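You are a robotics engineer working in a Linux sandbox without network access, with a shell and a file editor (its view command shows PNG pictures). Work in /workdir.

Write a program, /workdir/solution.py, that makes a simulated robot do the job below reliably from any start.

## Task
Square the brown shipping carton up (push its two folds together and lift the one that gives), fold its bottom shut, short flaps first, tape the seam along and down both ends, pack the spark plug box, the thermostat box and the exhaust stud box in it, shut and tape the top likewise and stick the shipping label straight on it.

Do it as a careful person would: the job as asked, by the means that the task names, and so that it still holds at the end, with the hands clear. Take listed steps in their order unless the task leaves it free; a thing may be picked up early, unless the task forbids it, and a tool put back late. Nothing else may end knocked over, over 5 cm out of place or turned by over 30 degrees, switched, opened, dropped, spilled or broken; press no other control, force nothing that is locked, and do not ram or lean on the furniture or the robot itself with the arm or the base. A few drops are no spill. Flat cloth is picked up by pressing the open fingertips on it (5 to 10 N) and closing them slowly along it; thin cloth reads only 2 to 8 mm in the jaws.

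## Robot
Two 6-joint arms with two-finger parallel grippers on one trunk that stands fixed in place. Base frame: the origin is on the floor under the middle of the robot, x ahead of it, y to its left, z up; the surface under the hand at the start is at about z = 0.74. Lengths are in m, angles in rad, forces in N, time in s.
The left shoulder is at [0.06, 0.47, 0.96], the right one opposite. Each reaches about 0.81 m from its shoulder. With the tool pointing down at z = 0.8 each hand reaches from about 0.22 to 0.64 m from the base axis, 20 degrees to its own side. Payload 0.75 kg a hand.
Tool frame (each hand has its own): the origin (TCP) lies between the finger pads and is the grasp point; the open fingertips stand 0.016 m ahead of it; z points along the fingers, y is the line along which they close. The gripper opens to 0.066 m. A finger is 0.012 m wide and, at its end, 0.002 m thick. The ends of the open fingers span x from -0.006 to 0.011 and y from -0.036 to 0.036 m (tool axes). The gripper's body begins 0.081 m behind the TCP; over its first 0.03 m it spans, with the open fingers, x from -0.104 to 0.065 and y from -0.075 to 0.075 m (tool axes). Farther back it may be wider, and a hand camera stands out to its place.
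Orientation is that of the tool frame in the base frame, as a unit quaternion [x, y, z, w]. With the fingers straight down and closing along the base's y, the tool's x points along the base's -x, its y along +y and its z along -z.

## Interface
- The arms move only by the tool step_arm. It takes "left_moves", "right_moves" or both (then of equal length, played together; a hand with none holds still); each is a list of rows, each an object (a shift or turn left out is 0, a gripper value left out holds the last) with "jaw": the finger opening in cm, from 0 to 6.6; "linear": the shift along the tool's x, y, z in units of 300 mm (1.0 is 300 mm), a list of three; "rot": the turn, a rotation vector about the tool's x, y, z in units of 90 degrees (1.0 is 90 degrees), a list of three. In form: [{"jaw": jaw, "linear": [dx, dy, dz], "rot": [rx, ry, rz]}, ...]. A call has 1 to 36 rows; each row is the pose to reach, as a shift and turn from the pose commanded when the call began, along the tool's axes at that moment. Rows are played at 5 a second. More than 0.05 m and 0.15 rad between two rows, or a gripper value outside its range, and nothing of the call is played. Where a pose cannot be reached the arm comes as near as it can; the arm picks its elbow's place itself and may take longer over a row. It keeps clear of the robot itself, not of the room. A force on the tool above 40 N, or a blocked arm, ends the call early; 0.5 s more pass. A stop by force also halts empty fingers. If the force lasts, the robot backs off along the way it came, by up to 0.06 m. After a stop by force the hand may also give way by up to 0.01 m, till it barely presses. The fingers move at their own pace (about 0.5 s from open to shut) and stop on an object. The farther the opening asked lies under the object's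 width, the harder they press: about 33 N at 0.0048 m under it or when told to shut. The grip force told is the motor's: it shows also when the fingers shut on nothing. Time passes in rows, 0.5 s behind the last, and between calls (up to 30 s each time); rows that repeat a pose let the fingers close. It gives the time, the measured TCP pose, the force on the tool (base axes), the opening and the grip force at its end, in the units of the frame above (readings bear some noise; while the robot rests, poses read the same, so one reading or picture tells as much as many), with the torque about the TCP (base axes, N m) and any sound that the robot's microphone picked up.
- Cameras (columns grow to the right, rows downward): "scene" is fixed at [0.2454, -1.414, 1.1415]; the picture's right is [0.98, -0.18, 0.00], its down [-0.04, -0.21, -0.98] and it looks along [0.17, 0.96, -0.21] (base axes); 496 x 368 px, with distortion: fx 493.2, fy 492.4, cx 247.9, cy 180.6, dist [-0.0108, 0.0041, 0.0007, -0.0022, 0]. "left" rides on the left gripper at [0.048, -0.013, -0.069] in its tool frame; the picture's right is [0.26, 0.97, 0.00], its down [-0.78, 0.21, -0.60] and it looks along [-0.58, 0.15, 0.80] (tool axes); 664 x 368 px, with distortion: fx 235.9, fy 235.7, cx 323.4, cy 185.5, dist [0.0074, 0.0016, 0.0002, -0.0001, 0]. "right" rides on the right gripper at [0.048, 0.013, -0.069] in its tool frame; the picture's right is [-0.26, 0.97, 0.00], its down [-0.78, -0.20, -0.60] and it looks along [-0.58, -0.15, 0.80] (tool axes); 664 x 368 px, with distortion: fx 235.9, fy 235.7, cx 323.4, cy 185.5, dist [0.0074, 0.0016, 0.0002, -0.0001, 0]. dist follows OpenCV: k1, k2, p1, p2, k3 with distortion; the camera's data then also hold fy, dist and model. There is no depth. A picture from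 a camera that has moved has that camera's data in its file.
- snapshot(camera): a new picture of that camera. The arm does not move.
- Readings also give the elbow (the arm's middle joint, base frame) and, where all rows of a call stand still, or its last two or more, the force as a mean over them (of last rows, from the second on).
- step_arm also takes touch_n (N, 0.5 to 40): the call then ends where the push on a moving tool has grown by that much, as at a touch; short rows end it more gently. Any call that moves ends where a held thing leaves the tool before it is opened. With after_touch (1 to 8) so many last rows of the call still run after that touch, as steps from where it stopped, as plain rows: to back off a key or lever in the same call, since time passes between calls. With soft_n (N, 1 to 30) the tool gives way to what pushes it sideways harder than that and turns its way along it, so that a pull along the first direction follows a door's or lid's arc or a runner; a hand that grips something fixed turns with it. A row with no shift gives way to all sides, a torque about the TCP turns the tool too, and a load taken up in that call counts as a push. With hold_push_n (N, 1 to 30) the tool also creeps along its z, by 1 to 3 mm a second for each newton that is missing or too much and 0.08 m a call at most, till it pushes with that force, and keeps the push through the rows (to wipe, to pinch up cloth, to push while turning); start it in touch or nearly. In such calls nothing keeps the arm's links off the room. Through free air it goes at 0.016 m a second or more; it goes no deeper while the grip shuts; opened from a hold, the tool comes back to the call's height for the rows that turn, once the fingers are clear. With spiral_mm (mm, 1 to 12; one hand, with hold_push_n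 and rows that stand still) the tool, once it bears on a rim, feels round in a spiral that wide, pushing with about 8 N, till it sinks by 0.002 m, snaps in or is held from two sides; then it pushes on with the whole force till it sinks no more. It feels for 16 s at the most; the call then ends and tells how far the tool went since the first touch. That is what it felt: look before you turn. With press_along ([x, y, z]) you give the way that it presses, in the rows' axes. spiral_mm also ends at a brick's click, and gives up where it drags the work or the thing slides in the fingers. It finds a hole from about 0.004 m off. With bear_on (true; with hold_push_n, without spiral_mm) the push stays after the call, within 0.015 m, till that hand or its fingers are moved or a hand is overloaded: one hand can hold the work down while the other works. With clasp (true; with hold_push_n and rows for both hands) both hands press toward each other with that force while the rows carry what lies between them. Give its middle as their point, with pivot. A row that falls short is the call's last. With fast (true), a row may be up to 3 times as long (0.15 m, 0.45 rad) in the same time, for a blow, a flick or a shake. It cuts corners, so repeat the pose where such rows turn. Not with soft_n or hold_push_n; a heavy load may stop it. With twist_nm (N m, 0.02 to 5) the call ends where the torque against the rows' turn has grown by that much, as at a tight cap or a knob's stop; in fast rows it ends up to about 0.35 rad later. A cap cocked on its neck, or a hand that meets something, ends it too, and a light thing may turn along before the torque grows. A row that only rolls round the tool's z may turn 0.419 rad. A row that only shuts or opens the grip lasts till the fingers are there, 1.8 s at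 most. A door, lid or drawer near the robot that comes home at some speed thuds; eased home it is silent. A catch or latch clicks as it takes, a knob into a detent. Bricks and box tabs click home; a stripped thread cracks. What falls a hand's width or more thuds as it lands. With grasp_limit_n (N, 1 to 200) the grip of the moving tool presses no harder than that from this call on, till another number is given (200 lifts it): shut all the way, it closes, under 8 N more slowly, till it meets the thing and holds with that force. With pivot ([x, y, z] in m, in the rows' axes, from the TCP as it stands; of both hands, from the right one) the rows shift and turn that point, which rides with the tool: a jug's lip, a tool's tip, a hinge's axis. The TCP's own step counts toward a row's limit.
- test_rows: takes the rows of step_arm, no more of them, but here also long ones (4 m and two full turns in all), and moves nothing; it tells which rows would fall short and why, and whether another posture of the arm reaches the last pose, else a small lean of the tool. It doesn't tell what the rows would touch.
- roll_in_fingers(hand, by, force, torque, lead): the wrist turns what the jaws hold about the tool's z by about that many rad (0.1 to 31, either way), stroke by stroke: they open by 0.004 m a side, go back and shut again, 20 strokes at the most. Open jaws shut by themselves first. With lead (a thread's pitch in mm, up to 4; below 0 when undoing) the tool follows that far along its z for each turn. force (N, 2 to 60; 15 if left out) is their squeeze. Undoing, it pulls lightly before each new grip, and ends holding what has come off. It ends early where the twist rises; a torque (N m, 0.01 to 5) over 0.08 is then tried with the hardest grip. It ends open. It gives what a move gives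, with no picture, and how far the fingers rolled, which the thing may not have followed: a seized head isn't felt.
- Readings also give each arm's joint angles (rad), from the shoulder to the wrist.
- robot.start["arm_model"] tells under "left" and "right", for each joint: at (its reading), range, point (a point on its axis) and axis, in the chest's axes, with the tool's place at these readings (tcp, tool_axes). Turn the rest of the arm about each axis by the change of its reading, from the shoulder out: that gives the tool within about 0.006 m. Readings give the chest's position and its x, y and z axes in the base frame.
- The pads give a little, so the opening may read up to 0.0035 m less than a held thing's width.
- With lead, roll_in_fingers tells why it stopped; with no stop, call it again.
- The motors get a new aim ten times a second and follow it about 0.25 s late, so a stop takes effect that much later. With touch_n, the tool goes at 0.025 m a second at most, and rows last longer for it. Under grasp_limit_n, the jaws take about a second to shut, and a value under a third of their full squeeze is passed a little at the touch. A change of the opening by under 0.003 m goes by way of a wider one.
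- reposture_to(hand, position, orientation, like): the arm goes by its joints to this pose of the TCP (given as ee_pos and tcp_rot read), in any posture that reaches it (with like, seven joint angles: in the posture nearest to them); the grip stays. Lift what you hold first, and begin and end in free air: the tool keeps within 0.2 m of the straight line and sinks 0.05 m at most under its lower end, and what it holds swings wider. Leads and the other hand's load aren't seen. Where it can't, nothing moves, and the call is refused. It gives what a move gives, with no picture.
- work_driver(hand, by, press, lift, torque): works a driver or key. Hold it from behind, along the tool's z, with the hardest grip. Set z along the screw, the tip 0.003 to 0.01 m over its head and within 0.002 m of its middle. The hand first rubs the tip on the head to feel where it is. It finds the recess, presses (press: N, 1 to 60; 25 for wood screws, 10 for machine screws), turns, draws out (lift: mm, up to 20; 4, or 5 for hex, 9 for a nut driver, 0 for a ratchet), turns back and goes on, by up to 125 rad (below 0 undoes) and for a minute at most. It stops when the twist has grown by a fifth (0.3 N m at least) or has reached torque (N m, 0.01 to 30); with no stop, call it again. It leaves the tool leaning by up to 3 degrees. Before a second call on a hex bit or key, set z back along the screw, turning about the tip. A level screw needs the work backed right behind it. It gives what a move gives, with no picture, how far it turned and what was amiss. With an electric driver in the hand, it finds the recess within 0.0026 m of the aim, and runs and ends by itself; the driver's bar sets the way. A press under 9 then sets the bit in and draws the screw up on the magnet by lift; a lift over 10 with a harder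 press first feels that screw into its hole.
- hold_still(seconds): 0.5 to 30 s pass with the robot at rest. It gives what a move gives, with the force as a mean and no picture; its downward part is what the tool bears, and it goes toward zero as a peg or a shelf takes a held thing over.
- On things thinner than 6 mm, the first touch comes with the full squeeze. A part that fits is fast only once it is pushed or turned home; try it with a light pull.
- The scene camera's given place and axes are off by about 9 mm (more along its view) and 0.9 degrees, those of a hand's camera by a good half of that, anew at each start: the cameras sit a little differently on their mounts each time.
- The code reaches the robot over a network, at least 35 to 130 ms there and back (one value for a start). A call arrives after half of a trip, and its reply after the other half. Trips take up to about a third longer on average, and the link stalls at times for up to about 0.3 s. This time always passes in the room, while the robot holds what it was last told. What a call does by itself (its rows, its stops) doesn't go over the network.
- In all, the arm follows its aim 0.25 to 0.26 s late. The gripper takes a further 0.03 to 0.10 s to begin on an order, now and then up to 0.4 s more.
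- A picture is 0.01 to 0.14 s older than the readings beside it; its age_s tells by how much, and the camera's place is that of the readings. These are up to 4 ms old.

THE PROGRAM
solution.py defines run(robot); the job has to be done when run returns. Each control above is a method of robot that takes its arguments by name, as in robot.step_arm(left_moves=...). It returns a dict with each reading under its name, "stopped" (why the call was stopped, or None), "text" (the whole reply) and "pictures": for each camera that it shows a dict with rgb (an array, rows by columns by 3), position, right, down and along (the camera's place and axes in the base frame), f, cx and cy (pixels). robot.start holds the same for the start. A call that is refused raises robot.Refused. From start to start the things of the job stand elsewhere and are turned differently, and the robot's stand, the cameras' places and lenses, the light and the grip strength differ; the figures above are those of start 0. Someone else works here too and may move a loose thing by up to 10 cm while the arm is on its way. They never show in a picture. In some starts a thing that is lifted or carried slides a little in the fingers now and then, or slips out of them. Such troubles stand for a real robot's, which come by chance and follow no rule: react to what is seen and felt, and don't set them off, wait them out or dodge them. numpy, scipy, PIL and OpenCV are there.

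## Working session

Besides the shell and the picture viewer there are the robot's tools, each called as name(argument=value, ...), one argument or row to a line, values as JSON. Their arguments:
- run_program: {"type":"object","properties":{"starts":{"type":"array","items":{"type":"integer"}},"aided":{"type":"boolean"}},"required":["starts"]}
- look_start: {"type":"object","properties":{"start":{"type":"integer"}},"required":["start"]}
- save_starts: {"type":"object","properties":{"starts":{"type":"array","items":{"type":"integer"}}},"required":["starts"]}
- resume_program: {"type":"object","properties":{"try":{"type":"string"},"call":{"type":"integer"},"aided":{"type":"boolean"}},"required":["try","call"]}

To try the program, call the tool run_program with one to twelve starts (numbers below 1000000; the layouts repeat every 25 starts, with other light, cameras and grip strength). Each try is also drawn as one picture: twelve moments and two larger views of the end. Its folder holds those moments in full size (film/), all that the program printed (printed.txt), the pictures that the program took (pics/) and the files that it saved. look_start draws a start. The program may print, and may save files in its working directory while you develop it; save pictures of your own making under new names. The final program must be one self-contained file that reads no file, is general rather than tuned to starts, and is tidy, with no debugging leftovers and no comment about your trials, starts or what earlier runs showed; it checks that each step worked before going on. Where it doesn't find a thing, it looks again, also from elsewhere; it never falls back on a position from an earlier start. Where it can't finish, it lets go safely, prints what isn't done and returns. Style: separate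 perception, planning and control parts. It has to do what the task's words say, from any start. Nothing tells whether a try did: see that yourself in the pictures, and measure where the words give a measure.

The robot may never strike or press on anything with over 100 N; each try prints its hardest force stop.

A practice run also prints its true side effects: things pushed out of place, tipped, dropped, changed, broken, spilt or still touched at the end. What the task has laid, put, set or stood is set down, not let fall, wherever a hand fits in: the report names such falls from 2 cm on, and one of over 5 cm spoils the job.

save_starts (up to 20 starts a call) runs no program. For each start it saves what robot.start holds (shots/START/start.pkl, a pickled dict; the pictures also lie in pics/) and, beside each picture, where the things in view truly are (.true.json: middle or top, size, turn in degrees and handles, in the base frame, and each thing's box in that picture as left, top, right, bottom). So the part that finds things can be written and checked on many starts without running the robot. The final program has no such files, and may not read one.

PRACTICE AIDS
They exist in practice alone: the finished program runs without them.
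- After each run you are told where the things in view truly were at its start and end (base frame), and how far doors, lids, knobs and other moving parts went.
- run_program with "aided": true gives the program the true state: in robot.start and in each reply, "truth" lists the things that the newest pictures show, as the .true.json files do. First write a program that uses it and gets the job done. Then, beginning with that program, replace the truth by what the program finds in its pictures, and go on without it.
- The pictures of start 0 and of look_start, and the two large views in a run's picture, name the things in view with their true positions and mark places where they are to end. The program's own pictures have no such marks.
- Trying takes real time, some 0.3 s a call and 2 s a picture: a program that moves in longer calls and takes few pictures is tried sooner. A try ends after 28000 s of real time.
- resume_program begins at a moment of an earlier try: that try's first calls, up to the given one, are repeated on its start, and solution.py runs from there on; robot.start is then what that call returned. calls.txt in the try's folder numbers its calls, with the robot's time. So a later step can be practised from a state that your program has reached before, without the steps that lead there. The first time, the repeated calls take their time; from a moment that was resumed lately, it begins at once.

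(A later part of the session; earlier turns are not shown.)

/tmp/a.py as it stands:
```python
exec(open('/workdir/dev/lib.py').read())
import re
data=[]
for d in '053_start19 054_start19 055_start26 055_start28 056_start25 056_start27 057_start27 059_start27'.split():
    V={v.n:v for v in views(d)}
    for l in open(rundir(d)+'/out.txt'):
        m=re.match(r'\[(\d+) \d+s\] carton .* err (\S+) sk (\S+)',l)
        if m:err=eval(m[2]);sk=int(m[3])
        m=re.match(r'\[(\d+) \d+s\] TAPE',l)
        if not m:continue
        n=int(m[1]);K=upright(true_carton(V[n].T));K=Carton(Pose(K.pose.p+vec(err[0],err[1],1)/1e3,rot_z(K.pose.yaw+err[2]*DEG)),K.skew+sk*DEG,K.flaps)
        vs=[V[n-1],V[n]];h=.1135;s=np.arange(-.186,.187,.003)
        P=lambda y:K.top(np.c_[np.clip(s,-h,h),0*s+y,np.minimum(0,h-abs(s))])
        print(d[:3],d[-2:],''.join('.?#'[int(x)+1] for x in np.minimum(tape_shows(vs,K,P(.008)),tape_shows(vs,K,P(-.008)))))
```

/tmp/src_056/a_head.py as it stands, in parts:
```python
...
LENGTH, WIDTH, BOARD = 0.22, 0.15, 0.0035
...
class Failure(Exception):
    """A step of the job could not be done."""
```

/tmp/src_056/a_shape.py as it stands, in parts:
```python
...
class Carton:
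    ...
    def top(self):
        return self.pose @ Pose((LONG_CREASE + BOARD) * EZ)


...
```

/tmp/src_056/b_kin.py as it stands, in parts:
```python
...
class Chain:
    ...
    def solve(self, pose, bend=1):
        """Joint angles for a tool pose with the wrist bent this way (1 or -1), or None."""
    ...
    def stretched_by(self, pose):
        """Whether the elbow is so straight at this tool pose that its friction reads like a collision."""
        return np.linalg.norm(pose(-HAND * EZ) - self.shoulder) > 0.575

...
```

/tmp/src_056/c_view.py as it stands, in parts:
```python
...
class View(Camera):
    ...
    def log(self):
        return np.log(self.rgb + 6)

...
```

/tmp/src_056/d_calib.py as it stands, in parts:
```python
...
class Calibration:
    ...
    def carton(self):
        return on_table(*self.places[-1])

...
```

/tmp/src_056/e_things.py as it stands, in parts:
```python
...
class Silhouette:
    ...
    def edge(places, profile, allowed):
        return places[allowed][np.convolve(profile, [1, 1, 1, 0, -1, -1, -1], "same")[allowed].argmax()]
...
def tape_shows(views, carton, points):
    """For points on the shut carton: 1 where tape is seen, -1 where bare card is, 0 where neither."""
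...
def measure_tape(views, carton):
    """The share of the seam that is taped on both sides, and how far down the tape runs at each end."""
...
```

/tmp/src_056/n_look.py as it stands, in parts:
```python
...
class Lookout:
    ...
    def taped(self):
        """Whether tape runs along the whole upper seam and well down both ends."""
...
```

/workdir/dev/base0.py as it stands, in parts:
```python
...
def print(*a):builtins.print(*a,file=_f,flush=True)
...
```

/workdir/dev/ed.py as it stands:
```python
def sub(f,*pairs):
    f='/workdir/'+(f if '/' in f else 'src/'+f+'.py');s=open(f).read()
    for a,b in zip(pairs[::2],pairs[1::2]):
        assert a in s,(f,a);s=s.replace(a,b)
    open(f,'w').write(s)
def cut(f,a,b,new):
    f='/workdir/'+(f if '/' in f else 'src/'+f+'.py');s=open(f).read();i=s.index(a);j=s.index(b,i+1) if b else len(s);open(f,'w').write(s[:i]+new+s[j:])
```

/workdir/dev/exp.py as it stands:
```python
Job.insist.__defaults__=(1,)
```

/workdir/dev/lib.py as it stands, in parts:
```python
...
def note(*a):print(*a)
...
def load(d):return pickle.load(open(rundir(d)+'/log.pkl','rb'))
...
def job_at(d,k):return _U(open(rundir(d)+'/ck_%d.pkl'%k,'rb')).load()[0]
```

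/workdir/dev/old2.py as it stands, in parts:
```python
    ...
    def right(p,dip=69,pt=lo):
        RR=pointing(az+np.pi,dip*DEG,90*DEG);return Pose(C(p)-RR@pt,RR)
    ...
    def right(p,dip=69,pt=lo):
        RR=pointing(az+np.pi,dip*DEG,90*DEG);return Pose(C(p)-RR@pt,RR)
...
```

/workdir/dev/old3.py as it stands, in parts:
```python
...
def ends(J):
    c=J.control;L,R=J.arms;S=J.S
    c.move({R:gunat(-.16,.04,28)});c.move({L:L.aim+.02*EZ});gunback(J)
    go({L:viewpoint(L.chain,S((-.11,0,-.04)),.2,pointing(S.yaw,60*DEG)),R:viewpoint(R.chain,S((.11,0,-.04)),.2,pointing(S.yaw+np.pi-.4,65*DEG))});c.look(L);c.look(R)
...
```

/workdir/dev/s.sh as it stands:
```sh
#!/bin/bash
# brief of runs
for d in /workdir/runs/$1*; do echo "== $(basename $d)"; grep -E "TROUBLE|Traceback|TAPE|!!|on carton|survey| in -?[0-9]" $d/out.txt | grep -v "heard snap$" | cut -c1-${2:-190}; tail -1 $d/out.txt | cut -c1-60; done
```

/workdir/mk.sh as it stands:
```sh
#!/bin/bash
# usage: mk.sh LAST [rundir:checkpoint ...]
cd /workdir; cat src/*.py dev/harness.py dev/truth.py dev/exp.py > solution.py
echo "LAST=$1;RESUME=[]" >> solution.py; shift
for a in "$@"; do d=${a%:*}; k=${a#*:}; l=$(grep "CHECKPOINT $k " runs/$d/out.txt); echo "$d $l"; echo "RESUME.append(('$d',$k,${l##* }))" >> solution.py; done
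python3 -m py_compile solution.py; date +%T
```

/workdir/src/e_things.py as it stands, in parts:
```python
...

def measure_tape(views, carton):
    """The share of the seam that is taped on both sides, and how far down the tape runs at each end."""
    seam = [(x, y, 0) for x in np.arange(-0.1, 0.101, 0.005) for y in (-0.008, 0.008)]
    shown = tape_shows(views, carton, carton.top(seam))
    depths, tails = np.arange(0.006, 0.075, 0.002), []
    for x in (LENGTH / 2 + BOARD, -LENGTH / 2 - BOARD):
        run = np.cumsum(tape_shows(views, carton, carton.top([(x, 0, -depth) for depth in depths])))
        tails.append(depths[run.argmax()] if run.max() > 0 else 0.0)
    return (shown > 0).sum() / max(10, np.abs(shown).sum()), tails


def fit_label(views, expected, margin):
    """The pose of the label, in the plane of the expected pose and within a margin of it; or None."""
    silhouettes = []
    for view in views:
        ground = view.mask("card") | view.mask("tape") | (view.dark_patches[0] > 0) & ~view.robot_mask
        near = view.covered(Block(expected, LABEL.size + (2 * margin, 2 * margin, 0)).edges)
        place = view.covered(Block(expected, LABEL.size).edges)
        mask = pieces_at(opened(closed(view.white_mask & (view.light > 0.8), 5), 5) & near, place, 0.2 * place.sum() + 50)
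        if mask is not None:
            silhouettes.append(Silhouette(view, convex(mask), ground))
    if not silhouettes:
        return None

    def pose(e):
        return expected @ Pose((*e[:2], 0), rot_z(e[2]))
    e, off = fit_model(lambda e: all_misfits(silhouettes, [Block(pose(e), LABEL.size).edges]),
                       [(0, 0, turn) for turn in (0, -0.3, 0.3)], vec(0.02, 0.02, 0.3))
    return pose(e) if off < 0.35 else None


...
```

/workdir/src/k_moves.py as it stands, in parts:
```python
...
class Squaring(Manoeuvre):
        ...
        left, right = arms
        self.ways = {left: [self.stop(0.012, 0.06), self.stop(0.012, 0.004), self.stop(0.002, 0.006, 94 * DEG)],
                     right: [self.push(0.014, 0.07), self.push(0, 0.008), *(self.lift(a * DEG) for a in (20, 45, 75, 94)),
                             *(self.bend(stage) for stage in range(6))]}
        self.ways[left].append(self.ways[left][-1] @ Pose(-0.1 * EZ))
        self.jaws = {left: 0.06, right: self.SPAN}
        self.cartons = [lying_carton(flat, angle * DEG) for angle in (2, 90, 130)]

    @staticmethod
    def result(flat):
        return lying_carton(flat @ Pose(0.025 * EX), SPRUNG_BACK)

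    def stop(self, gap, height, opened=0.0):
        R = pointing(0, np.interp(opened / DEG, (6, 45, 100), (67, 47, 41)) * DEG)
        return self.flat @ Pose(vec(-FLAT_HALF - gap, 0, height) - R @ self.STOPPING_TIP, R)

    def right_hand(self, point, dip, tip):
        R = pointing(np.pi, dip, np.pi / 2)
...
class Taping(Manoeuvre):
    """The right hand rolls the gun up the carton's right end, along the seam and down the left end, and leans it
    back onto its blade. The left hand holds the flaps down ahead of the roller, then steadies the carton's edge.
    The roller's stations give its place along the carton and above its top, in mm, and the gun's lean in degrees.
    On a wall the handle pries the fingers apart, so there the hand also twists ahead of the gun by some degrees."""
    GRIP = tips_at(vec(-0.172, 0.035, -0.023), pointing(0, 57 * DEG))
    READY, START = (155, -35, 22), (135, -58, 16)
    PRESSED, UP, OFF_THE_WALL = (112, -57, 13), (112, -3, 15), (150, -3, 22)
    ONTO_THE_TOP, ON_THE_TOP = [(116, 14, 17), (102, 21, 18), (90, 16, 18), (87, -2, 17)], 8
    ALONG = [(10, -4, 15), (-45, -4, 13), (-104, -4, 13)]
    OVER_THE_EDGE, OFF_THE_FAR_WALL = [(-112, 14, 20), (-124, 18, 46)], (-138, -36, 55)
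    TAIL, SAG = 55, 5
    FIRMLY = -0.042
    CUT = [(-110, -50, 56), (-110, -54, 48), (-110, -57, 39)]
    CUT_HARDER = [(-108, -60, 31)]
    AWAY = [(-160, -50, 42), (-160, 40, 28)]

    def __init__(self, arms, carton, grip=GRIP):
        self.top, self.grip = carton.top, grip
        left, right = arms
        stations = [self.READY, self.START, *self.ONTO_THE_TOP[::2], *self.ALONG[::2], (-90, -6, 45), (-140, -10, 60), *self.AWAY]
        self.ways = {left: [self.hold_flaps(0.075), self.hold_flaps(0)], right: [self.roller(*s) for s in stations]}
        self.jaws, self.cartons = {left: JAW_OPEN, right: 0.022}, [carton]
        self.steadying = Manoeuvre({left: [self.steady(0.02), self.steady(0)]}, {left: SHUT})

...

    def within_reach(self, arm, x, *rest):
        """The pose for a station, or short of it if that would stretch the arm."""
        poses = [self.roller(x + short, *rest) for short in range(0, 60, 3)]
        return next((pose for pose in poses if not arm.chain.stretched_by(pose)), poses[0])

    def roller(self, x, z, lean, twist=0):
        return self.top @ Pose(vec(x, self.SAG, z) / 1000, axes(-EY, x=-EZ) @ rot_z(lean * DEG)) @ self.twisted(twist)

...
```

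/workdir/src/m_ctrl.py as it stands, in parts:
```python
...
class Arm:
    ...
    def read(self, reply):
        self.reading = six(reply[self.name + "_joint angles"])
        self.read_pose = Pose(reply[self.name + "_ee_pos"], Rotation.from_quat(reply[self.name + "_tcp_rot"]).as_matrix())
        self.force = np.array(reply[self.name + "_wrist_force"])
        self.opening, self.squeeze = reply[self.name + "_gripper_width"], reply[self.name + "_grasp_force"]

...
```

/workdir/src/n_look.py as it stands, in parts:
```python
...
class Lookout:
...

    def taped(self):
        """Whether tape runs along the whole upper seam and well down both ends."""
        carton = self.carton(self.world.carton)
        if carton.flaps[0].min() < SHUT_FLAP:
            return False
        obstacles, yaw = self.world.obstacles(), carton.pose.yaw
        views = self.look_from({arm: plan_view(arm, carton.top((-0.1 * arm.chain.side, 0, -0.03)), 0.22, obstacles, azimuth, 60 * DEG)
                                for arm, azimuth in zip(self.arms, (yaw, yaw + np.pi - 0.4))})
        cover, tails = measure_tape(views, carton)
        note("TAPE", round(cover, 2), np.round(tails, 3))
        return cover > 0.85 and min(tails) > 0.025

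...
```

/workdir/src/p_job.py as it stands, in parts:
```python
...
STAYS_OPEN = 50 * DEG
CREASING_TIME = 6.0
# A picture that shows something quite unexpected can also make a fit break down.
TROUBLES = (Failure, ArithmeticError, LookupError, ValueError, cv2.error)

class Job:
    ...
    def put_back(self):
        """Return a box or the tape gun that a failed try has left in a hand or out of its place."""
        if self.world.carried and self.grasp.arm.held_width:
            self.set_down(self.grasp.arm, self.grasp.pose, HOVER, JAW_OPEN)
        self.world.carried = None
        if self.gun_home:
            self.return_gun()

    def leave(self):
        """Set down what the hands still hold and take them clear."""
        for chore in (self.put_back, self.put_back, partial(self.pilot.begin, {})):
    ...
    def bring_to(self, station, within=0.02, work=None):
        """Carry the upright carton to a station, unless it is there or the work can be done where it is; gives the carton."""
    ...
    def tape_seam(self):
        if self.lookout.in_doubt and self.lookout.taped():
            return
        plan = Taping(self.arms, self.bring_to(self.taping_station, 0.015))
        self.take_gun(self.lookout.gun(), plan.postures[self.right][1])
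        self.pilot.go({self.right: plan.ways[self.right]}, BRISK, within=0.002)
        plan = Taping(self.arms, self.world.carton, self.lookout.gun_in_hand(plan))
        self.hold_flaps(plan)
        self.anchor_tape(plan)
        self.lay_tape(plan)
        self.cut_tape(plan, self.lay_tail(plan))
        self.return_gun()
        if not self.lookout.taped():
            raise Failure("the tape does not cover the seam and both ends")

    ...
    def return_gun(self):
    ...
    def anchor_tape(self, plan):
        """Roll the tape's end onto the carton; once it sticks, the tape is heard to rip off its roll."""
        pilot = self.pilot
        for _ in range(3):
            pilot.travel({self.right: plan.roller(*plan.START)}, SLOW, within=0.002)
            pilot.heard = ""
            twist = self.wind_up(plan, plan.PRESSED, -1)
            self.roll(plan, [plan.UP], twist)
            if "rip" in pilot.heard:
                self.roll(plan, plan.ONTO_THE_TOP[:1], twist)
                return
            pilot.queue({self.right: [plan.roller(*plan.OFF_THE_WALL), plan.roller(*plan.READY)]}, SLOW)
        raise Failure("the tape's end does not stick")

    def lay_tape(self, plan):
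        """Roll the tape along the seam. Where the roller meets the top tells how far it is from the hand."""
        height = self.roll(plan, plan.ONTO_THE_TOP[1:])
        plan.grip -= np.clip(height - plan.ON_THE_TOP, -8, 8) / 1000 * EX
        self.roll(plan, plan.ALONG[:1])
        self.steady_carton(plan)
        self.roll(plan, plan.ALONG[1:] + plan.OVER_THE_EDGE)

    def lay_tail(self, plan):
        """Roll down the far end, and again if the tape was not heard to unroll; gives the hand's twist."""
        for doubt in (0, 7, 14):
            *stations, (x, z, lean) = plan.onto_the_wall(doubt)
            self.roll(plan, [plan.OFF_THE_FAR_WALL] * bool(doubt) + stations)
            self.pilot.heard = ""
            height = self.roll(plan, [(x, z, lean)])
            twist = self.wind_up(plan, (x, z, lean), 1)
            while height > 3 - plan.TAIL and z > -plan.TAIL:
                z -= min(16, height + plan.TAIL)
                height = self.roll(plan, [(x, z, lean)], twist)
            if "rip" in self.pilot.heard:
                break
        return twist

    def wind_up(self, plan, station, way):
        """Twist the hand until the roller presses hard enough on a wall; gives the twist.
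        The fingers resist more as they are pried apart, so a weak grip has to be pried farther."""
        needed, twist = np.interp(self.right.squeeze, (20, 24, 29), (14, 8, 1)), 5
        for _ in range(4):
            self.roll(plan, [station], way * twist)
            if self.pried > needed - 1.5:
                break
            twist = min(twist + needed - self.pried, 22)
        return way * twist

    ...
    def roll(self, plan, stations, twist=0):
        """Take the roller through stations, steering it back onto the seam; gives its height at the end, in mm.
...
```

```bash
cd /workdir; export OMP_NUM_THREADS=1; cat > /tmp/e.py <<'E'
exec(open('/workdir/dev/ed.py').read())
cut('e_things','def measure_tape','def fit_label','''def measure_tape(views, carton):
    """How far down each end the tape runs unbroken from the seam's middle; below 0 if it stops short of the edge."""
    half, tails = LENGTH / 2 + BOARD, []
    depths = np.arange(-half - 0.01, 0.073, 0.003)
    for side in (1, -1):
        lines = [[(side * (half + min(0, depth)), y, -max(0, depth)) for depth in depths] for y in (-0.008, 0.008)]
        shown = np.min([tape_shows(views, carton, carton.top(line)) for line in lines], 0)
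        unbroken = np.cumsum(np.convolve(shown < 0, np.ones(4), "same") >= 3) == 0
        tails.append(depths[unbroken & (shown > 0)].max(initial=-half))
    return tails


''')
sub('n_look','''    def taped(self):
        """Whether tape runs along the whole upper seam and well down both ends."""''','''    def taped(self, depth):
        """Whether tape runs along the whole upper seam and this far down both ends."""''',
'''        cover, tails = measure_tape(views, carton)
        note("TAPE", round(cover, 2), np.round(tails, 3))
        return cover > 0.85 and min(tails) > 0.025''','''        note("TAPE", np.round(measure_tape(views, carton), 3))
        return min(measure_tape(views, carton)) > depth''')
sub('p_job','''        if self.lookout.in_doubt and self.lookout.taped():
            return
        plan = Taping(self.arms, self.bring_to(self.taping_station, 0.015))''','''        """A strip that leaves a gap or runs only part of the way down an end gets another laid over it."""
        if not (self.lookout.in_doubt and self.lookout.taped(FULL_TAIL)):
            self.lay_strip()
            if not self.lookout.taped(FULL_TAIL):
                self.lay_strip()
                if not self.lookout.taped(LEAST_TAIL):
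                    raise Failure("the tape does not cover the seam and both ends")

    def lay_strip(self):
        plan = Taping(self.arms, self.bring_to(self.taping_station, 0.015))''',
'''        self.return_gun()
        if not self.lookout.taped():
            raise Failure("the tape does not cover the seam and both ends")
''','''        self.return_gun()
''','CREASING_TIME = 6.0\n','CREASING_TIME = 6.0\nFULL_TAIL, LEAST_TAIL = 0.051, 0.033\n',
'self.right.squeeze','self.right.grip_force')
sub('m_ctrl','self.squeeze','self.grip_force')
cut('p_job','''        for doubt in (0, 7, 14):''','''            if "rip" in self.pilot.heard:
                break''','''        for doubt in (0, 7, 14):
            stations = [plan.OFF_THE_FAR_WALL] * bool(doubt) + [(x - doubt, z, lean) for x, z, lean in plan.BEYOND_THE_EDGE]
            sag = stations[-1][1] - self.roll(plan, stations)
            x, height, lean = plan.ON_THE_FAR_WALL
            x, z = x + doubt, height + sag
            self.pilot.heard = ""
            self.roll(plan, [(x - 17 - 2 * doubt, z, lean - 3), (x, z, lean)])
            twist = self.wind_up(plan, (x, z, lean), 1)
            while height > 3 - plan.TAIL and z > -plan.TAIL:
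                z -= min(20, height + plan.TAIL)
                height = self.roll(plan, [(x, z, lean)], twist)
''')
cut('k_moves','''    @staticmethod
    def onto_the_wall''','    def within_reach','')
sub('k_moves','''    OVER_THE_EDGE, OFF_THE_FAR_WALL = [(-112, 14, 20), (-124, 18, 46)], (-138, -36, 55)
    TAIL, SAG = 55, 5''','''    OVER_THE_EDGE, BEYOND_THE_EDGE = [(-112, 14, 20)], [(-128, 18, 48), (-135, 8, 55)]
    ON_THE_FAR_WALL, OFF_THE_FAR_WALL = (-110, -9, 62), (-138, -36, 55)
    TAIL, SAG = 50, 5''','CUT = [(-110, -50, 56), (-110, -54, 48), (-110, -57, 39)]','CUT = [(-110, -48, 55), (-110, -54, 39)]','(-108, -60, 31)','(-108, -58, 31)')
E
python3 /tmp/e.py; sed -i 's/^        print(d.*/        print(d[:3],np.round(measure_tape(vs,K),3),end=" ")/' /tmp/a.py; python3 /tmp/a.py; : > dev/exp.py; ./mk.sh 14;  cat > /tmp/b.py <<'E'
exec(open('/workdir/dev/lib.py').read())
J=job_at('056_start25',5);c=J.right.chain
for K in (J.world.carton,job_at('056_start25',13).world.carton):
  p=Taping(J.arms,K)
  for s in [p.START,p.PRESSED+(-5,),p.PRESSED+(-22,),p.ONTO_THE_TOP[0],(-110,8,62,22),(-110,-50,62,22)]:
    P=p.roller(*s);print(s,c.solve(P,1))
E
python3 /tmp/b.py
```

```text
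054 [0.072 0.072] 055 [-0.114 -0.114] 055 [-0.114 -0.114] 055 [0.042 0.06 ] 055 [0.072 0.072] 055 [0.045 0.063] 055 [0.072 0.072] 056 [0.042 0.063] 056 [0.072 0.072] 056 [-0.114 -0.114] 056 [ 0.042 -0.   ] 056 [ 0.042 -0.   ] 056 [ 0.042 -0.003] 056 [0.042 0.003] 056 [ 0.042 -0.   ] 056 [ 0.042 -0.   ] 056 [0.042 0.003] 057 [0.045 0.021] 057 [0.042 0.024] 057 [0.039 0.024] 059 [ 0.063 -0.   ] 06:07:29
(135, -58, 16) [ 0.5335 -0.1866  2.1512 -0.6267  0.1983 -2.7822]
(112, -57, 13, -5) [ 0.562  -0.1913  2.1451 -0.561   0.2121 -2.7015]
(112, -57, 13, -22) [ 0.562  -0.1913  2.1451 -0.561   0.2121 -2.4048]
(116, 14, 17) None
(-110, 8, 62, 22) [ 1.5634  0.6013  1.2285 -1.3349  1.4477 -2.8696]
(-110, -50, 62, 22) [ 1.5634  0.672   1.3062 -1.3552  1.4144 -2.7236]
(135, -58, 16) [ 0.5482 -0.0648  2.3014 -2.119   0.2007 -1.2367]
(112, -57, 13, -5) [ 0.5771 -0.0709  2.2958 -2.0402  0.1879 -1.1696]
(112, -57, 13, -22) [ 0.5771 -0.0709  2.2958 -2.0402  0.1879 -0.8729]
(116, 14, 17) [ 0.6347 -0.1921  2.1626 -0.9964  0.3032 -2.3576]
(-110, 8, 62, 22) [ 1.5383  0.7388  1.235  -1.3454  1.4379 -2.7228]
(-110, -50, 62, 22) [ 1.5383  0.8367  1.2605 -1.3632  1.4114 -2.601 ]
```

```bash
cd /workdir; export OMP_NUM_THREADS=1; cat > /tmp/e.py <<'E'
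exec(open('/workdir/dev/ed.py').read())
sub('k_moves','''    PRESSED, UP, OFF_THE_WALL = (112, -57, 13), (112, -3, 15), (150, -3, 22)
    ONTO_THE_TOP, ON_THE_TOP = [(116, 14, 17), (102''','''    PRESSED, UP, PAST_THE_EDGE, OFF_THE_WALL = (112, -57, 13), (112, -3, 15), (114, 14, 17), (150, -3, 22)
    ONTO_THE_TOP, ON_THE_TOP = [(102''',
'[self.READY, self.START, *self.ONTO_THE_TOP[::2], *self.ALONG','[self.READY, self.START, *self.ONTO_THE_TOP[:2], *self.ALONG')
cut('k_moves','    def within_reach','    def roller','''    def within_reach(self, arm, x, z, lean, twist):
        """The pose for a station; short of it if that would stretch the arm, less twisted if the wrist is at its limit."""
        x += next((short for short in range(0, 60, 3) if not arm.chain.stretched_by(self.roller(x + short, z, lean))), 0)
        poses = [self.roller(x, z, lean, twist - less) for less in range(12)]
        return next((pose for pose in poses if arm.chain.solve(pose, arm.bend) is not None), poses[0])

''')
sub('p_job','''plan.ONTO_THE_TOP[:1], twist''','[plan.PAST_THE_EDGE], twist','plan.ONTO_THE_TOP[1:]','plan.ONTO_THE_TOP')
E
python3 /tmp/e.py; ./mk.sh 14; time python3 dev/dry1.py 4 5 | tail -8
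```

```text
06:07:41
4: 231 calls 126 pics 36 hops 2 cpu 27 merit 0.3 350,-180,-96 360,0,-75 360,-170,-59 360,-170,-59 END 5 roll:38<wind_up:2833<anchor_tape:2795<lay_strip:2740<tape_seam:2728<insist:2431 TypeError('cannot unpack non-iterable numpy.float64 object')
5: 171 calls 102 pics 28 hops 2 cpu 30 merit 0.4 390,-180,-90 360,20,-75 360,-170,-59 360,-170,-59 END 5 roll:38<wind_up:2833<anchor_tape:2795<lay_strip:2740<tape_seam:2728<insist:2431 TypeError('cannot unpack non-iterable numpy.float64 object')
real	0m31.252s
user	0m58.261s
sys	0m0.242s
```

```bash
cd /workdir; cat dev/dry1.py; cat dev/dry_patch.py
```

```text
exec(open('/workdir/dev/lib.py').read())
import traceback
def probe(*a):pass
def where(): return '<'.join('%s:%d'%(f.name,f.lineno) for f in traceback.extract_tb(sys.exc_info()[2])[:0:-1])
def job(s):
    global note
    out=[];note=lambda *a:out.append(' '.join(map(str,a))) if a[0]!='TAPE' else 0
    W=pickle.load(open('/workdir/worlds/%d.pkl'%s,'rb'))
    class Fake:
        Refused=RuntimeError;start=START;t=0;n=0;p=0;hops=0
        def step_arm(s,**k):
            r={k:v for k,v in START.items() if 'reach' not in k};s.t+=.6+.2*len(k.get('left_moves',[]));s.n+=1;r['stopped']=None;r['heard']='snap rip';r['left_wrist_force']=[0,0,18]
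            for a in J.arms:
                r[a.name+'_joint angles']=list(np.insert(a.goal,2,0));w=0;tip=a.aim(FINGERTIP)
                r[a.name+'_ee_pos']=a.aim.p;r[a.name+'_tcp_rot']=Rotation.from_matrix(a.aim.R).as_quat()
                for b in J.world.goods.values():
                    if b.distance(tip)<0:w=b.size[0]
                if J.world.gun and GUN.at(J.world.gun).distance(tip)<.01:w=.022
                if a.jaw==0 and 0<a.opening<.06 and not w and getattr(a,'held',0):w=a.opening
                if a.jaw==0 and not w and J.world.carton and J.world.carton.panels()[6].distance(tip)<.03 and not J.world.carton.upright:w=.003
                a.held=w if a.jaw==0 else 0
                r[a.name+'_gripper_width']=max(a.jaw,w)
            return r
        def reposture_to(s,**k):s.hops+=1;s.t+=2;return s.step_arm()
    R=Fake();J=Job(R);L=J.lookout;w=J.world
    def look(arm):J.pilot.play();R.p+=1
    J.pilot.look=look
    def survey():w.__dict__.update({k:v for k,v in W.__dict__.items()});L.calibration=Calibration([]);L.calibration.places.append(vec(*W.flat.p[:2],W.flat.yaw));L.calibration.relocate=lambda v:True
    L.survey=survey
    G=globals();G['track_carton']=lambda v,g,gun,t:(g[0],0);G['carton_has_moved']=lambda *a:False;G['gun_lies_at']=G['shows_in_carton']=lambda *a:True;G['track_gun']=lambda v,e:e;G['measure_tape']=lambda *a:(1,[.05,.05])
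    G['find_goods']=lambda name,views,table,floor=0:w.goods.get(name) if not floor else Block(w.carton.pose,GOODS[name][1]);G['find_gun']=lambda v,table:w.gun;G['find_feeder']=lambda v,table:w.feeder;G['find_label']=lambda v,expected,m:expected
    G['flap_angle']=lambda *a:np.pi/2
    def clasp(plan,sq):
        J.pilot.move({a:plan.clasp(a,0,.012) for a in J.arms});J.pilot.move({a:plan.clasp(a,0,-.004) for a in J.arms});return -.004
    J.pilot.clasp=clasp
    roll0=J.roll
    def roll(plan,st,speed=CREEP):
        x,z=roll0(plan,[(122 if st[0] in(plan.UP,plan.PRESSED) else -124 if l>40 and z<-10 and x>-130 else x,z,l) for x,z,l in st],speed);return x,z
    J.roll=roll
    exec(open('/workdir/dev/dry_patch.py').read(),{**G,**locals()})
    t0=time.time();ts=[]
    try:
        for k,(what,step) in enumerate(J.steps()):J.insist(step,1);ts.append(round(R.t))
    except Exception as e:out.append('END %d %s %r'%(k,where(),e))
    if not J.manoeuvres:return str((s,out))
    out.insert(0,'merit %.1f %s'%(min(m.merit(w.furniture) for m in J.manoeuvres),' '.join(perr(p,Pose())[:-2] for p in(J.squaring_station,J.folding_station,J.taping_station,w.carton.pose))))
    return '%d: %s calls %d pics %d hops %d cpu %d %s'%(s,ts[-1],R.n,R.p,R.hops,time.time()-t0,' '.join(out[:1]+out[1:][-1:]))
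print(*pmap(job,list(map(int,sys.argv[1:])) or sorted(int(f[:-4]) for f in os.listdir('/workdir/worlds'))),sep='\n')
```

```bash
cd /workdir; export OMP_NUM_THREADS=1; cat > /tmp/e.py <<'E'
exec(open('/workdir/dev/ed.py').read())
cut('dev/dry1.py','    roll0=J.roll','    exec(open(\'/workdir/dev/dry_patch','')
sub('dev/dry1.py','lambda *a:(1,[.05,.05])','lambda *a:[.06,.06]')
E
python3 /tmp/e.py;  time python3 dev/dry1.py 4 5 6 7| tail -8
```

```text
4: 882 calls 335 pics 81 hops 4 cpu 32 merit 0.3 350,-180,-96 360,0,-75 360,-170,-59 360,-170,-59
5: 834 calls 313 pics 73 hops 4 cpu 36 merit 0.4 390,-180,-90 360,20,-75 360,-170,-59 360,-170,-59
6: 902 calls 344 pics 81 hops 8 cpu 42 merit 0.3 335,-180,-96 360,0,-75 360,-170,-59 360,80,-90
7: 858 calls 329 pics 78 hops 4 cpu 30 merit 0.3 350,-180,-96 360,0,-75 360,-170,-59 360,-170,-59
real	1m14.894s
user	2m20.523s
sys	0m0.484s
```

run_program(
  starts=[29,30],
  aided=true,
)

```text
start 29: the program ran to its end; ended at 2268 s after 982 calls; force stops 1, the hardest at 40 N; side effects: none; picture: runs/060_start29/film.png
truly, at the start (base frame, m): brown shipping carton middle [0.476, -0.172, 0.742], turned -87.0 degrees; spark plug box middle [0.452, 0.231, 0.76], turned -10.0 degrees; brown shipping carton inside top [0.432, -0.175, 0.818], turned -87.0 degrees; thermostat box middle [0.55, -0.018, 0.76], turned -78.0 degrees; exhaust stud box middle [0.444, 0.059, 0.755], turned -145.0 degrees; shipping label middle [0.533, 0.13, 0.815], turned -90.0 degrees; brown shipping carton back bottom flap middle [0.397, -0.327, 0.751], turned to 0.0 degrees (shut 90.0, open 0.0); brown shipping carton front bottom flap middle [0.388, -0.177, 0.742], turned to 0.0 degrees (shut 90.0, open 0.0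); brown shipping carton left bottom flap middle [0.39, -0.142, 0.748], turned to 0.0 degrees (shut 90.0, open 0.0); brown shipping carton back wall middle [0.485, -0.322, 0.751], turned to 178.0 degrees (shut 90.0, open 0.0); brown shipping carton right bottom flap middle [0.403, -0.362, 0.744], turned to -0.0 degrees (shut 90.0, open 0.0); brown shipping carton left wall middle [0.474, -0.137, 0.748], turned to 2.0 degrees (shut 90.0, open 0.0); brown shipping carton right wall middle [0.487, -0.357, 0.744], turned to 2.0 degrees (shut 90.0, open 0.0); brown shipping carton back top flap middle [0.574, -0.317, 0.751], turned to 0.0 degrees (shut 90.0, open 0.0); brown shipping carton front top flap middle [0.565, -0.167, 0.742], turned to 0.0 degrees (shut 90.0, open 0.0); brown shipping carton left top flap middle [0.559, -0.132, 0.748], turned to 0.0 degrees (shut 90.0, open 0.0)
truly, at the end (base frame, m): brown shipping carton middle [0.299, -0.209, 0.866], turned -57.0 degrees; spark plug box middle [0.452, 0.231, 0.76], turned -10.0 degrees; brown shipping carton inside top [0.363, -0.167, 0.911], turned -57.0 degrees; thermostat box middle [0.477, 0.379, 0.76], turned -180.0 degrees; exhaust stud box middle [0.37, 0.394, 0.755], turned 90.0 degrees; shipping label middle [0.533, 0.13, 0.815], turned -90.0 degrees; brown shipping carton left bottom flap middle [0.324, -0.109, 0.913], turned to 90.4 degrees (shut 90.0, open 0.0); brown shipping carton right bottom flap middle [0.406, -0.231, 0.913], turned to 90.6 degrees (shut 90.0, open 0.0); brown shipping carton left wall middle [0.305, -0.076, 0.866], turned to 87.4 degrees (shut 90.0, open 0.0); brown shipping carton right wall middle [0.425, -0.264, 0.866], turned to 87.4 degrees (shut 90.0, open 0.0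); brown shipping carton front bottom flap middle [0.331, -0.188, 0.917], turned to 90.2 degrees (shut 90.0, open 0.0); brown shipping carton back bottom flap middle [0.399, -0.152, 0.917], turned to 90.3 degrees (shut 90.0, open 0.0); brown shipping carton left top flap middle [0.305, -0.076, 0.782], turned to 0.1 degrees (shut 90.0, open 0.0); brown shipping carton back wall middle [0.431, -0.131, 0.866], turned to 92.6 degrees (shut 90.0, open 0.0); brown shipping carton right top flap middle [0.425, -0.264, 0.782], turned to -0.0 degrees (shut 90.0, open 0.0); brown shipping carton front top flap middle [0.298, -0.209, 0.778], turned to -0.6 degrees (shut 90.0, open 0.0)
truly, parts that move: brown shipping carton back bottom flap turns from 90 (shut) to 0 (open) degrees: 0 at the start, -14.6 to 90.4 on the way, 90.3 at the end; brown shipping carton front bottom flap turns from 90 (shut) to 0 (open) degrees: 0 at the start, -1.6 to 90.3 on the way, 90.2 at the end; brown shipping carton left bottom flap turns from 90 (shut) to 0 (open) degrees: 0 at the start, 0 to 150.5 on the way, 90.4 at the end; brown shipping carton back wall turns from 90 (shut) to 0 (open) degrees: 178 at the start, 49.5 to 178 on the way, 92.6 at the end; brown shipping carton right bottom flap turns from 90 (shut) to 0 (open) degrees: -0 at the start, -0 to 151.6 on the way, 90.6 at the end; brown shipping carton left wall turns from 90 (shut) to 0 (open) degrees: 2 at the start, 2 to 130.5 on the way, 87.4 at the end; brown shipping carton right wall turns from 90 (shut) to 0 (open) degrees: 2 at the start, 2 to 130.5 on the way, 87.4 at the end; brown shipping carton back top flap turns from 90 (shut) to 0 (open) degrees: 0 at the start, -1.3 to 8.1 on the way, 1.7 at the end
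5 Failure('the tape does not cover the seam and both ends')

start 30: the program ran to its end; ended at 1960 s after 900 calls; force stops 0; side effects: none; picture: runs/060_start30/film.png
truly, at the start (base frame, m): brown shipping carton middle [0.379, -0.128, 0.742], turned -70.0 degrees; spark plug box middle [0.457, 0.074, 0.76], turned 153.0 degrees; brown shipping carton inside top [0.337, -0.143, 0.818], turned -70.0 degrees; thermostat box middle [0.296, 0.115, 0.76], turned 37.0 degrees; exhaust stud box middle [0.438, 0.208, 0.755], turned -33.0 degrees; shipping label middle [0.612, 0.072, 0.815], turned -77.0 degrees; brown shipping carton left bottom flap middle [0.287, -0.124, 0.748], turned to 0.0 degrees (shut 90.0, open 0.0); brown shipping carton left wall middle [0.367, -0.095, 0.748], turned to 2.0 degrees (shut 90.0, open 0.0); brown shipping carton front bottom flap middle [0.296, -0.159, 0.742], turned to 0.0 degrees (shut 90.0, open 0.0); brown shipping carton left top flap middle [0.447, -0.066, 0.748], turned to 0.0 degrees (shut 90.0, open 0.0); brown shipping carton front top flap middle [0.463, -0.098, 0.742], turned to 0.0 degrees (shut 90.0, open 0.0); brown shipping carton back bottom flap middle [0.347, -0.299, 0.751], turned to 0.0 degrees (shut 90.0, open 0.0); brown shipping carton back wall middle [0.431, -0.269, 0.751], turned to 178.0 degrees (shut 90.0, open 0.0); brown shipping carton right bottom flap middle [0.363, -0.331, 0.744], turned to -0.0 degrees (shut 90.0, open 0.0); brown shipping carton right wall middle [0.443, -0.302, 0.744], turned to 2.0 degrees (shut 90.0, open 0.0); brown shipping carton back top flap middle [0.514, -0.239, 0.751], turned to 0.0 degrees (shut 90.0, open 0.0)
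truly, at the end (base frame, m): brown shipping carton middle [0.426, -0.146, 0.792], turned -61.0 degrees; shipping label middle [0.383, -0.146, 0.845], turned -152.0 degrees; brown shipping carton right top flap middle [0.395, -0.251, 0.839], turned to 90.4 degrees (shut 90.0, open 0.0); brown shipping carton back top flap middle [0.328, -0.207, 0.843], turned to 89.9 degrees (shut 90.0, open 0.0); brown shipping carton right wall middle [0.414, -0.283, 0.792], turned to 87.4 degrees (shut 90.0, open 0.0); brown shipping carton back wall middle [0.295, -0.225, 0.792], turned to 92.6 degrees (shut 90.0, open 0.0); brown shipping carton front top flap middle [0.393, -0.164, 0.843], turned to 90.3 degrees (shut 90.0, open 0.0); red tape gun middle [0.49, -0.555, 0.769], turned 4.0 degrees; brown shipping carton back bottom flap middle [0.328, -0.207, 0.742], turned to 90.0 degrees (shut 90.0, open 0.0)
truly, parts that move: brown shipping carton left bottom flap turns from 90 (shut) to 0 (open) degrees: 0 at the start, 0 to 151.2 on the way, 89.7 at the end; brown shipping carton left wall turns from 90 (shut) to 0 (open) degrees: 2 at the start, 2 to 134.1 on the way, 87.4 at the end; brown shipping carton front bottom flap turns from 90 (shut) to 0 (open) degrees: 0 at the start, -1.5 to 90.3 on the way, 90 at the end; brown shipping carton left top flap turns from 90 (shut) to 0 (open) degrees: 0 at the start, 0 to 150.3 on the way, 90.3 at the end; brown shipping carton front top flap turns from 90 (shut) to 0 (open) degrees: 0 at the start, -105.2 to 90.4 on the way, 90.3 at the end; brown shipping carton back bottom flap turns from 90 (shut) to 0 (open) degrees: 0 at the start, -12 to 90.4 on the way, 90 at the end; brown shipping carton back wall turns from 90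 (shut) to 0 (open) degrees: 178 at the start, 45.9 to 178 on the way, 92.6 at the end; brown shipping carton right bottom flap turns from 90 (shut) to 0 (open) degrees: -0 at the start, -0 to 151.3 on the way, 89.7 at the end
ok 14
```

```bash
cd /workdir; dev/s.sh 060
```

```text
== 060_start29
[33 57s] survey flat (481,-247,746 -87) 1,1,-0.0 gun -1,3,0.1 feeder -1,1,1.1 0,1,0.7 2,1,1.2 1,2,-0.1 st (350,-180,740 -96) (360,40,740 -75) (360,-170,740 -59)
[58 124s] !! stopped in row 1 (right hand) the force on the tool passed its limit at 40 N (the readings are from after the stop); the commanded pose is n
[58 124s] TROUBLE Blocked('stopped in row 1 (right hand): the force on the tool passed its limit at 40 N (th play:2107<travel:2126<take:2496<clear_table:2482<place_flat_carton:2522<square_up
[163 316s] !! stopped in row 5 (right hand) the held thing left the tool; the commanded pose is now the measured one
[297 603s] TAPE [0.063 0.024]
[370 788s] TAPE [0.063 0.024]
[370 788s] TROUBLE Failure('the tape does not cover the seam and both ends') tape_seam:2732
[378 801s] TAPE [0.063 0.024]
[447 973s] TAPE [0.063 0.024]
[520 1159s] TAPE [0.063 0.024]
[520 1159s] TROUBLE Failure('the tape does not cover the seam and both ends') tape_seam:2732
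[528 1172s] TAPE [0.063 0.024]
[594 1333s] TAPE [0.063 0.024]
[659 1507s] !! stopped in row 26 (right hand) the force on the tool changed by as much as was asked; the commanded pose now lies on the row's line, as far a
[669 1522s] TAPE [0.063 0.024]
[669 1522s] TROUBLE Failure('the tape does not cover the seam and both ends') tape_seam:2732
[677 1534s] TAPE [0.063 0.024]
[745 1698s] TAPE [0.063 0.024]
[818 1880s] TAPE [0.063 0.024]
[818 1880s] TROUBLE Failure('the tape does not cover the seam and both ends') tape_seam:2732
[826 1893s] TAPE [0.063 0.024]
[902 2080s] TAPE [0.063 0.024]
[977 2264s] TAPE [0.063 0.024]
[977 2264s] TROUBLE Failure('the tape does not cover the seam and both ends') tape_seam:2732
[979 2268s] Traceback tape_seam:2732<insist:2431 Failure('the tape does not cover the seam and both ends')
[979 2268s] Traceback tape_seam:2732<insist:2431 Failure('th
== 060_start30
[33 57s] survey flat (405,-199,746 -70) -1,0,0.5 gun 0,1,0.6 feeder 1,3,1.5 -3,1,0.5 1,0,-0.0 0,0,-0.5 st (410,-200,740 -90) (360,20,740 -75) (360,-185,740 -59)
[117 214s] !! stopped in row 5 (left hand) the held thing left the tool; the commanded pose is now the measured one
[277 564s] TAPE [0.06 -0 ]
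[349 745s] TAPE [0.06 -0.009]
[349 745s] TROUBLE Failure('the tape does not cover the seam and both ends') tape_seam:2732
[357 757s] TAPE [0.06 -0.009]
[431 938s] TAPE [0.06 0.024]
[498 1095s] TAPE [0.06 0.066]
[549 1185s] spark (332,13,767 -166) tilt 0 err None in -3,-33,-26
[570 1219s] exhau (403,-13,762 105) tilt 0 err None in 41,28,-31
[592 1251s] therm (390,49,766 -74) tilt 5 err None in -23,32,-27
[715 1520s] TAPE [-0.09 -0 ]
[738 1566s] !! heard rip, snap, rip, snap, rip
[739 1568s] !! heard snap, rip, snap, rip
[741 1573s] !! heard snap, rip, rip
[751 1600s] !! heard snap, rip
[787 1700s] TAPE [-0.093 -0 ]
[787 1700s] TROUBLE Failure('the tape does not cover the seam and both ends') tape_seam:2732
[795 1712s] TAPE [-0.09 -0 ]
[823 1769s] !! heard snap, rip, rip, rip
[843 1824s] !! heard snap, rip
[861 1871s] TAPE [0.072 0.072]
[898 1954s] label (383,-146,845 -62) tilt 0 err 0,0,-3.2 on carton -24,39,-1 -1
[899 1956s] CHECKPOINT 14 1955.8
```

```bash
cd /workdir; grep -E "roll|held gun" runs/060_start29/out.txt | sed -n 1,24p | cut -c1-130; echo; grep -E "roll|held gun" runs/060_start30/out.txt | sed -n 1,28p | cut -c1-130; python3 - <<'E'
import pickle
for s in (29,30):
    L=pickle.load(open('/workdir/runs/060_start%d/log.pkl'%s,'rb'));print(max(e['state']['right_grasp_force'] for e in L))
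E
```

```text
[246 472s] held gun true 0,1,-4 seen -1,0,-7
[254 486s] roll 112,-57,13,-5 K 1,-2,-1 true 123,3,-60 read 121,4,-58 lean 14,-1 F 10,3,-12 w22.7 
[255 489s] roll 112,-57,13,-13 K 1,-2,-1 true 124,0,-57 read 120,5,-58 lean 15,-2 F 7,-8,-7 w24.4 
[256 490s] roll 112,-57,13,-16 K 1,-2,-1 true 123,1,-57 read 122,5,-57 lean 14,-2 F 6,-12,-9 w25.0 
[257 493s] roll 112,-3,15,-16 K 1,-2,-1 true 125,2,-7 read 122,4,-6 lean 17,-1 F 8,2,-15 w25.0 rip, rip
[258 495s] roll 114,14,17,-16 K 1,-2,-1 true 69,15,13 read 67,14,15 lean 3,1 F 1,-2,-14 w21.8 rip
[259 500s] roll 102,21,18,0 K 1,-2,-1 true 98,7,19 read 99,5,21 lean 18,1 F 2,-8,-8 w21.8 
[260 501s] roll 90,16,18,0 K 1,-2,-1 true 84,4,11 read 86,4,13 lean 17,0 F 2,0,1 w21.8 
[261 503s] roll 87,-2,17,0 K 1,-2,-1 true 84,7,8 read 86,12,9 lean 17,0 F -4,7,15 w21.8 rip
[262 507s] roll 10,-4,15,0 K 1,-2,-1 true 11,1,9 read 12,9,9 lean 16,-1 F 8,-9,0 w21.8 rip, rip
[268 523s] roll -45,-4,13,0 K 1,-2,-1 true -43,1,9 read -43,7,8 lean 14,-1 F 9,-8,2 w21.8 rip, rip
[269 526s] roll -104,-4,13,0 K 1,-2,-1 true -101,0,9 read -101,8,8 lean 14,-1 F 11,-7,3 w21.8 rip, rip
[270 529s] roll -112,14,20,0 K 1,-2,-1 true -115,-8,10 read -115,-1,10 lean 20,-3 F 13,-11,-11 w21.8 
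[271 536s] roll -128,18,48,0 K 1,-2,-1 true -131,-10,8 read -130,-2,8 lean 48,-3 F 20,-10,-9 w21.8 
[272 539s] roll -135,8,55,0 K 1,-2,-1 true -137,-7,-3 read -137,0,-4 lean 55,-3 F 23,-11,-7 w21.8 
[273 541s] roll -127,3,59,0 K 1,-2,-1 true -127,-9,-7 read -128,-1,-8 lean 59,-3 F -2,3,0 w21.8 
[274 542s] roll -110,3,62,0 K 1,-2,-1 true -126,-15,-16 read -118,-2,-8 lean 56,-4 F -27,11,-4 w22.7 rip
[275 545s] roll -110,3,62,5 K 1,-2,-1 true -126,-12,-14 read -121,1,-12 lean 58,-4 F 11,-9,-5 w23.4 
[276 547s] roll -110,3,62,11 K 1,-2,-1 true -127,-12,-14 read -121,1,-12 lean 58,-5 F -4,-1,-3 w24.7 
[277 549s] roll -110,-17,62,11 K 1,-2,-1 true -126,-14,-34 read -121,-1,-33 lean 58,-5 F -9,2,3 w25.1 
[278 551s] roll -110,-33,62,11 K 1,-2,-1 true -126,-12,-51 read -121,-1,-50 lean 58,-5 F -9,1,2 w25.1 
[279 554s] roll -110,-48,55,11 K 1,-2,-1 true -128,-13,-62 read -121,0,-61 lean 50,-5 F -21,10,-7 w25.1 
[280 558s] roll -110,-54,39,11 K 1,-2,-1 true -132,-11,-63 read -125,0,-62 lean 35,-4 F -23,10,-3 w25.1 snap
[281 562s] roll -160,-50,42,0 K 1,-2,-1 true -197,-11,-73 read -161,2,-60 lean 30,-6 F 20,-11,-6 w25.2 

[192 349s] held gun true 7,-2,-14 seen 5,0,-15
[204 366s] roll 112,-57,13,-5 K -1,1,-1 true 123,5,-60 read 122,3,-58 lean 15,0 F 7,3,-15 w22.8 
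[205 368s] roll 112,-57,13,-10 K -1,1,-1 true 124,4,-60 read 121,4,-58 lean 15,0 F 3,-11,-7 w23.9 
[206 371s] roll 112,-3,15,-10 K -1,1,-1 true 123,7,-2 read 120,7,0 lean 17,0 F 4,4,-11 w24.0 rip, rip, rip
[207 373s] roll 114,14,17,-10 K -1,1,-1 true 90,11,12 read 87,10,16 lean 10,1 F -1,4,-10 w21.9 
[208 376s] roll 102,21,18,0 K -1,1,-1 true 107,11,19 read 102,8,21 lean 20,1 F 3,-7,-6 w21.9 
[209 378s] roll 90,16,18,0 K -1,1,-1 true 92,7,13 read 89,5,16 lean 19,1 F 3,-1,1 w21.9 
[210 379s] roll 87,-2,17,0 K -1,1,-1 true 91,9,8 read 91,14,10 lean 19,0 F -6,7,14 w21.9 
[211 383s] roll 10,-4,15,0 K -1,1,-1 true 20,5,8 read 18,10,9 lean 18,1 F 7,-7,2 w21.9 rip, rip
[217 399s] roll -45,-4,13,0 K -1,1,-1 true -37,6,9 read -38,13,10 lean 15,1 F 7,-7,2 w21.9 rip, rip
[218 402s] roll -104,-4,13,0 K -2,1,-1 true -95,5,9 read -96,13,9 lean 15,1 F 9,-6,3 w21.9 rip, rip
[219 405s] roll -112,14,20,0 K -2,1,-1 true -110,-5,8 read -113,2,10 lean 22,-1 F 12,-8,-8 w21.9 rip
[220 412s] roll -128,18,48,0 K -2,1,-1 true -131,-2,9 read -131,5,11 lean 49,-1 F 16,-9,-6 w21.9 
[221 414s] roll -135,8,55,0 K -2,1,-1 true -138,-3,-3 read -138,5,-1 lean 55,-1 F 18,-9,-7 w21.9 
[222 416s] roll -127,0,59,0 K -1,1,-1 true -127,-5,-8 read -128,3,-8 lean 60,-1 F 0,1,0 w21.9 
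[223 418s] roll -110,0,62,0 K -1,1,-1 true -121,-4,0 read -119,6,4 lean 59,-1 F -25,10,-3 w21.9 
[224 420s] roll -110,0,62,5 K -1,1,-1 true -121,-7,0 read -117,10,4 lean 63,-2 F 9,-7,0 w22.3 
[225 422s] roll -110,0,62,11 K -1,1,-1 true -104,-11,10 read -101,8,14 lean 67,-4 F -1,-1,-2 w22.6 
[226 425s] roll -110,0,62,16 K -1,1,-1 true -94,-18,27 read -92,1,29 lean 71,-4 F -8,5,-9 w22.6 
[227 427s] roll -110,0,62,20 K -1,1,-1 true -89,-14,30 read -86,4,31 lean 76,-3 F 16,-10,-4 w22.6 snap
[228 429s] roll -110,-20,62,22 K -1,1,-1 true -85,-17,12 read -84,1,14 lean 77,-3 F 1,0,0 w22.6 
[229 431s] roll -110,-40,62,22 K -1,1,-1 true -80,-18,11 read -79,5,8 lean 81,-4 F 2,-3,2 w22.0 
[230 433s] roll -110,-60,62,22 K -1,1,-1 true -78,-22,12 read -77,7,-1 lean 84,-6 F -2,1,5 w22.0 
[231 440s] roll -138,-36,55,0 K -1,1,-1 true -157,-61,-28 read -142,2,-33 lean 48,-20 F -2,0,-9 w22.0 
[232 444s] roll -135,18,48,0 K -1,1,-1 true -153,-58,23 read -137,5,18 lean 42,-20 F -4,2,-12 w22.0 
[233 446s] roll -142,8,55,0 K -1,1,-1 true -159,-55,3 read -145,8,-1 lean 50,-20 F 19,-9,-7 w22.0 
[234 448s] roll -134,0,59,0 K -1,1,-1 true -151,-58,-7 read -135,4,-10 lean 53,-20 F 8,-3,-2 w22.0 
[235 450s] roll -103,0,62,0 K -1,1,-1 true -123,-59,3 read -107,5,2 lean 54,-20 F -23,9,-5 w22.0 
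23.0
25.0
```

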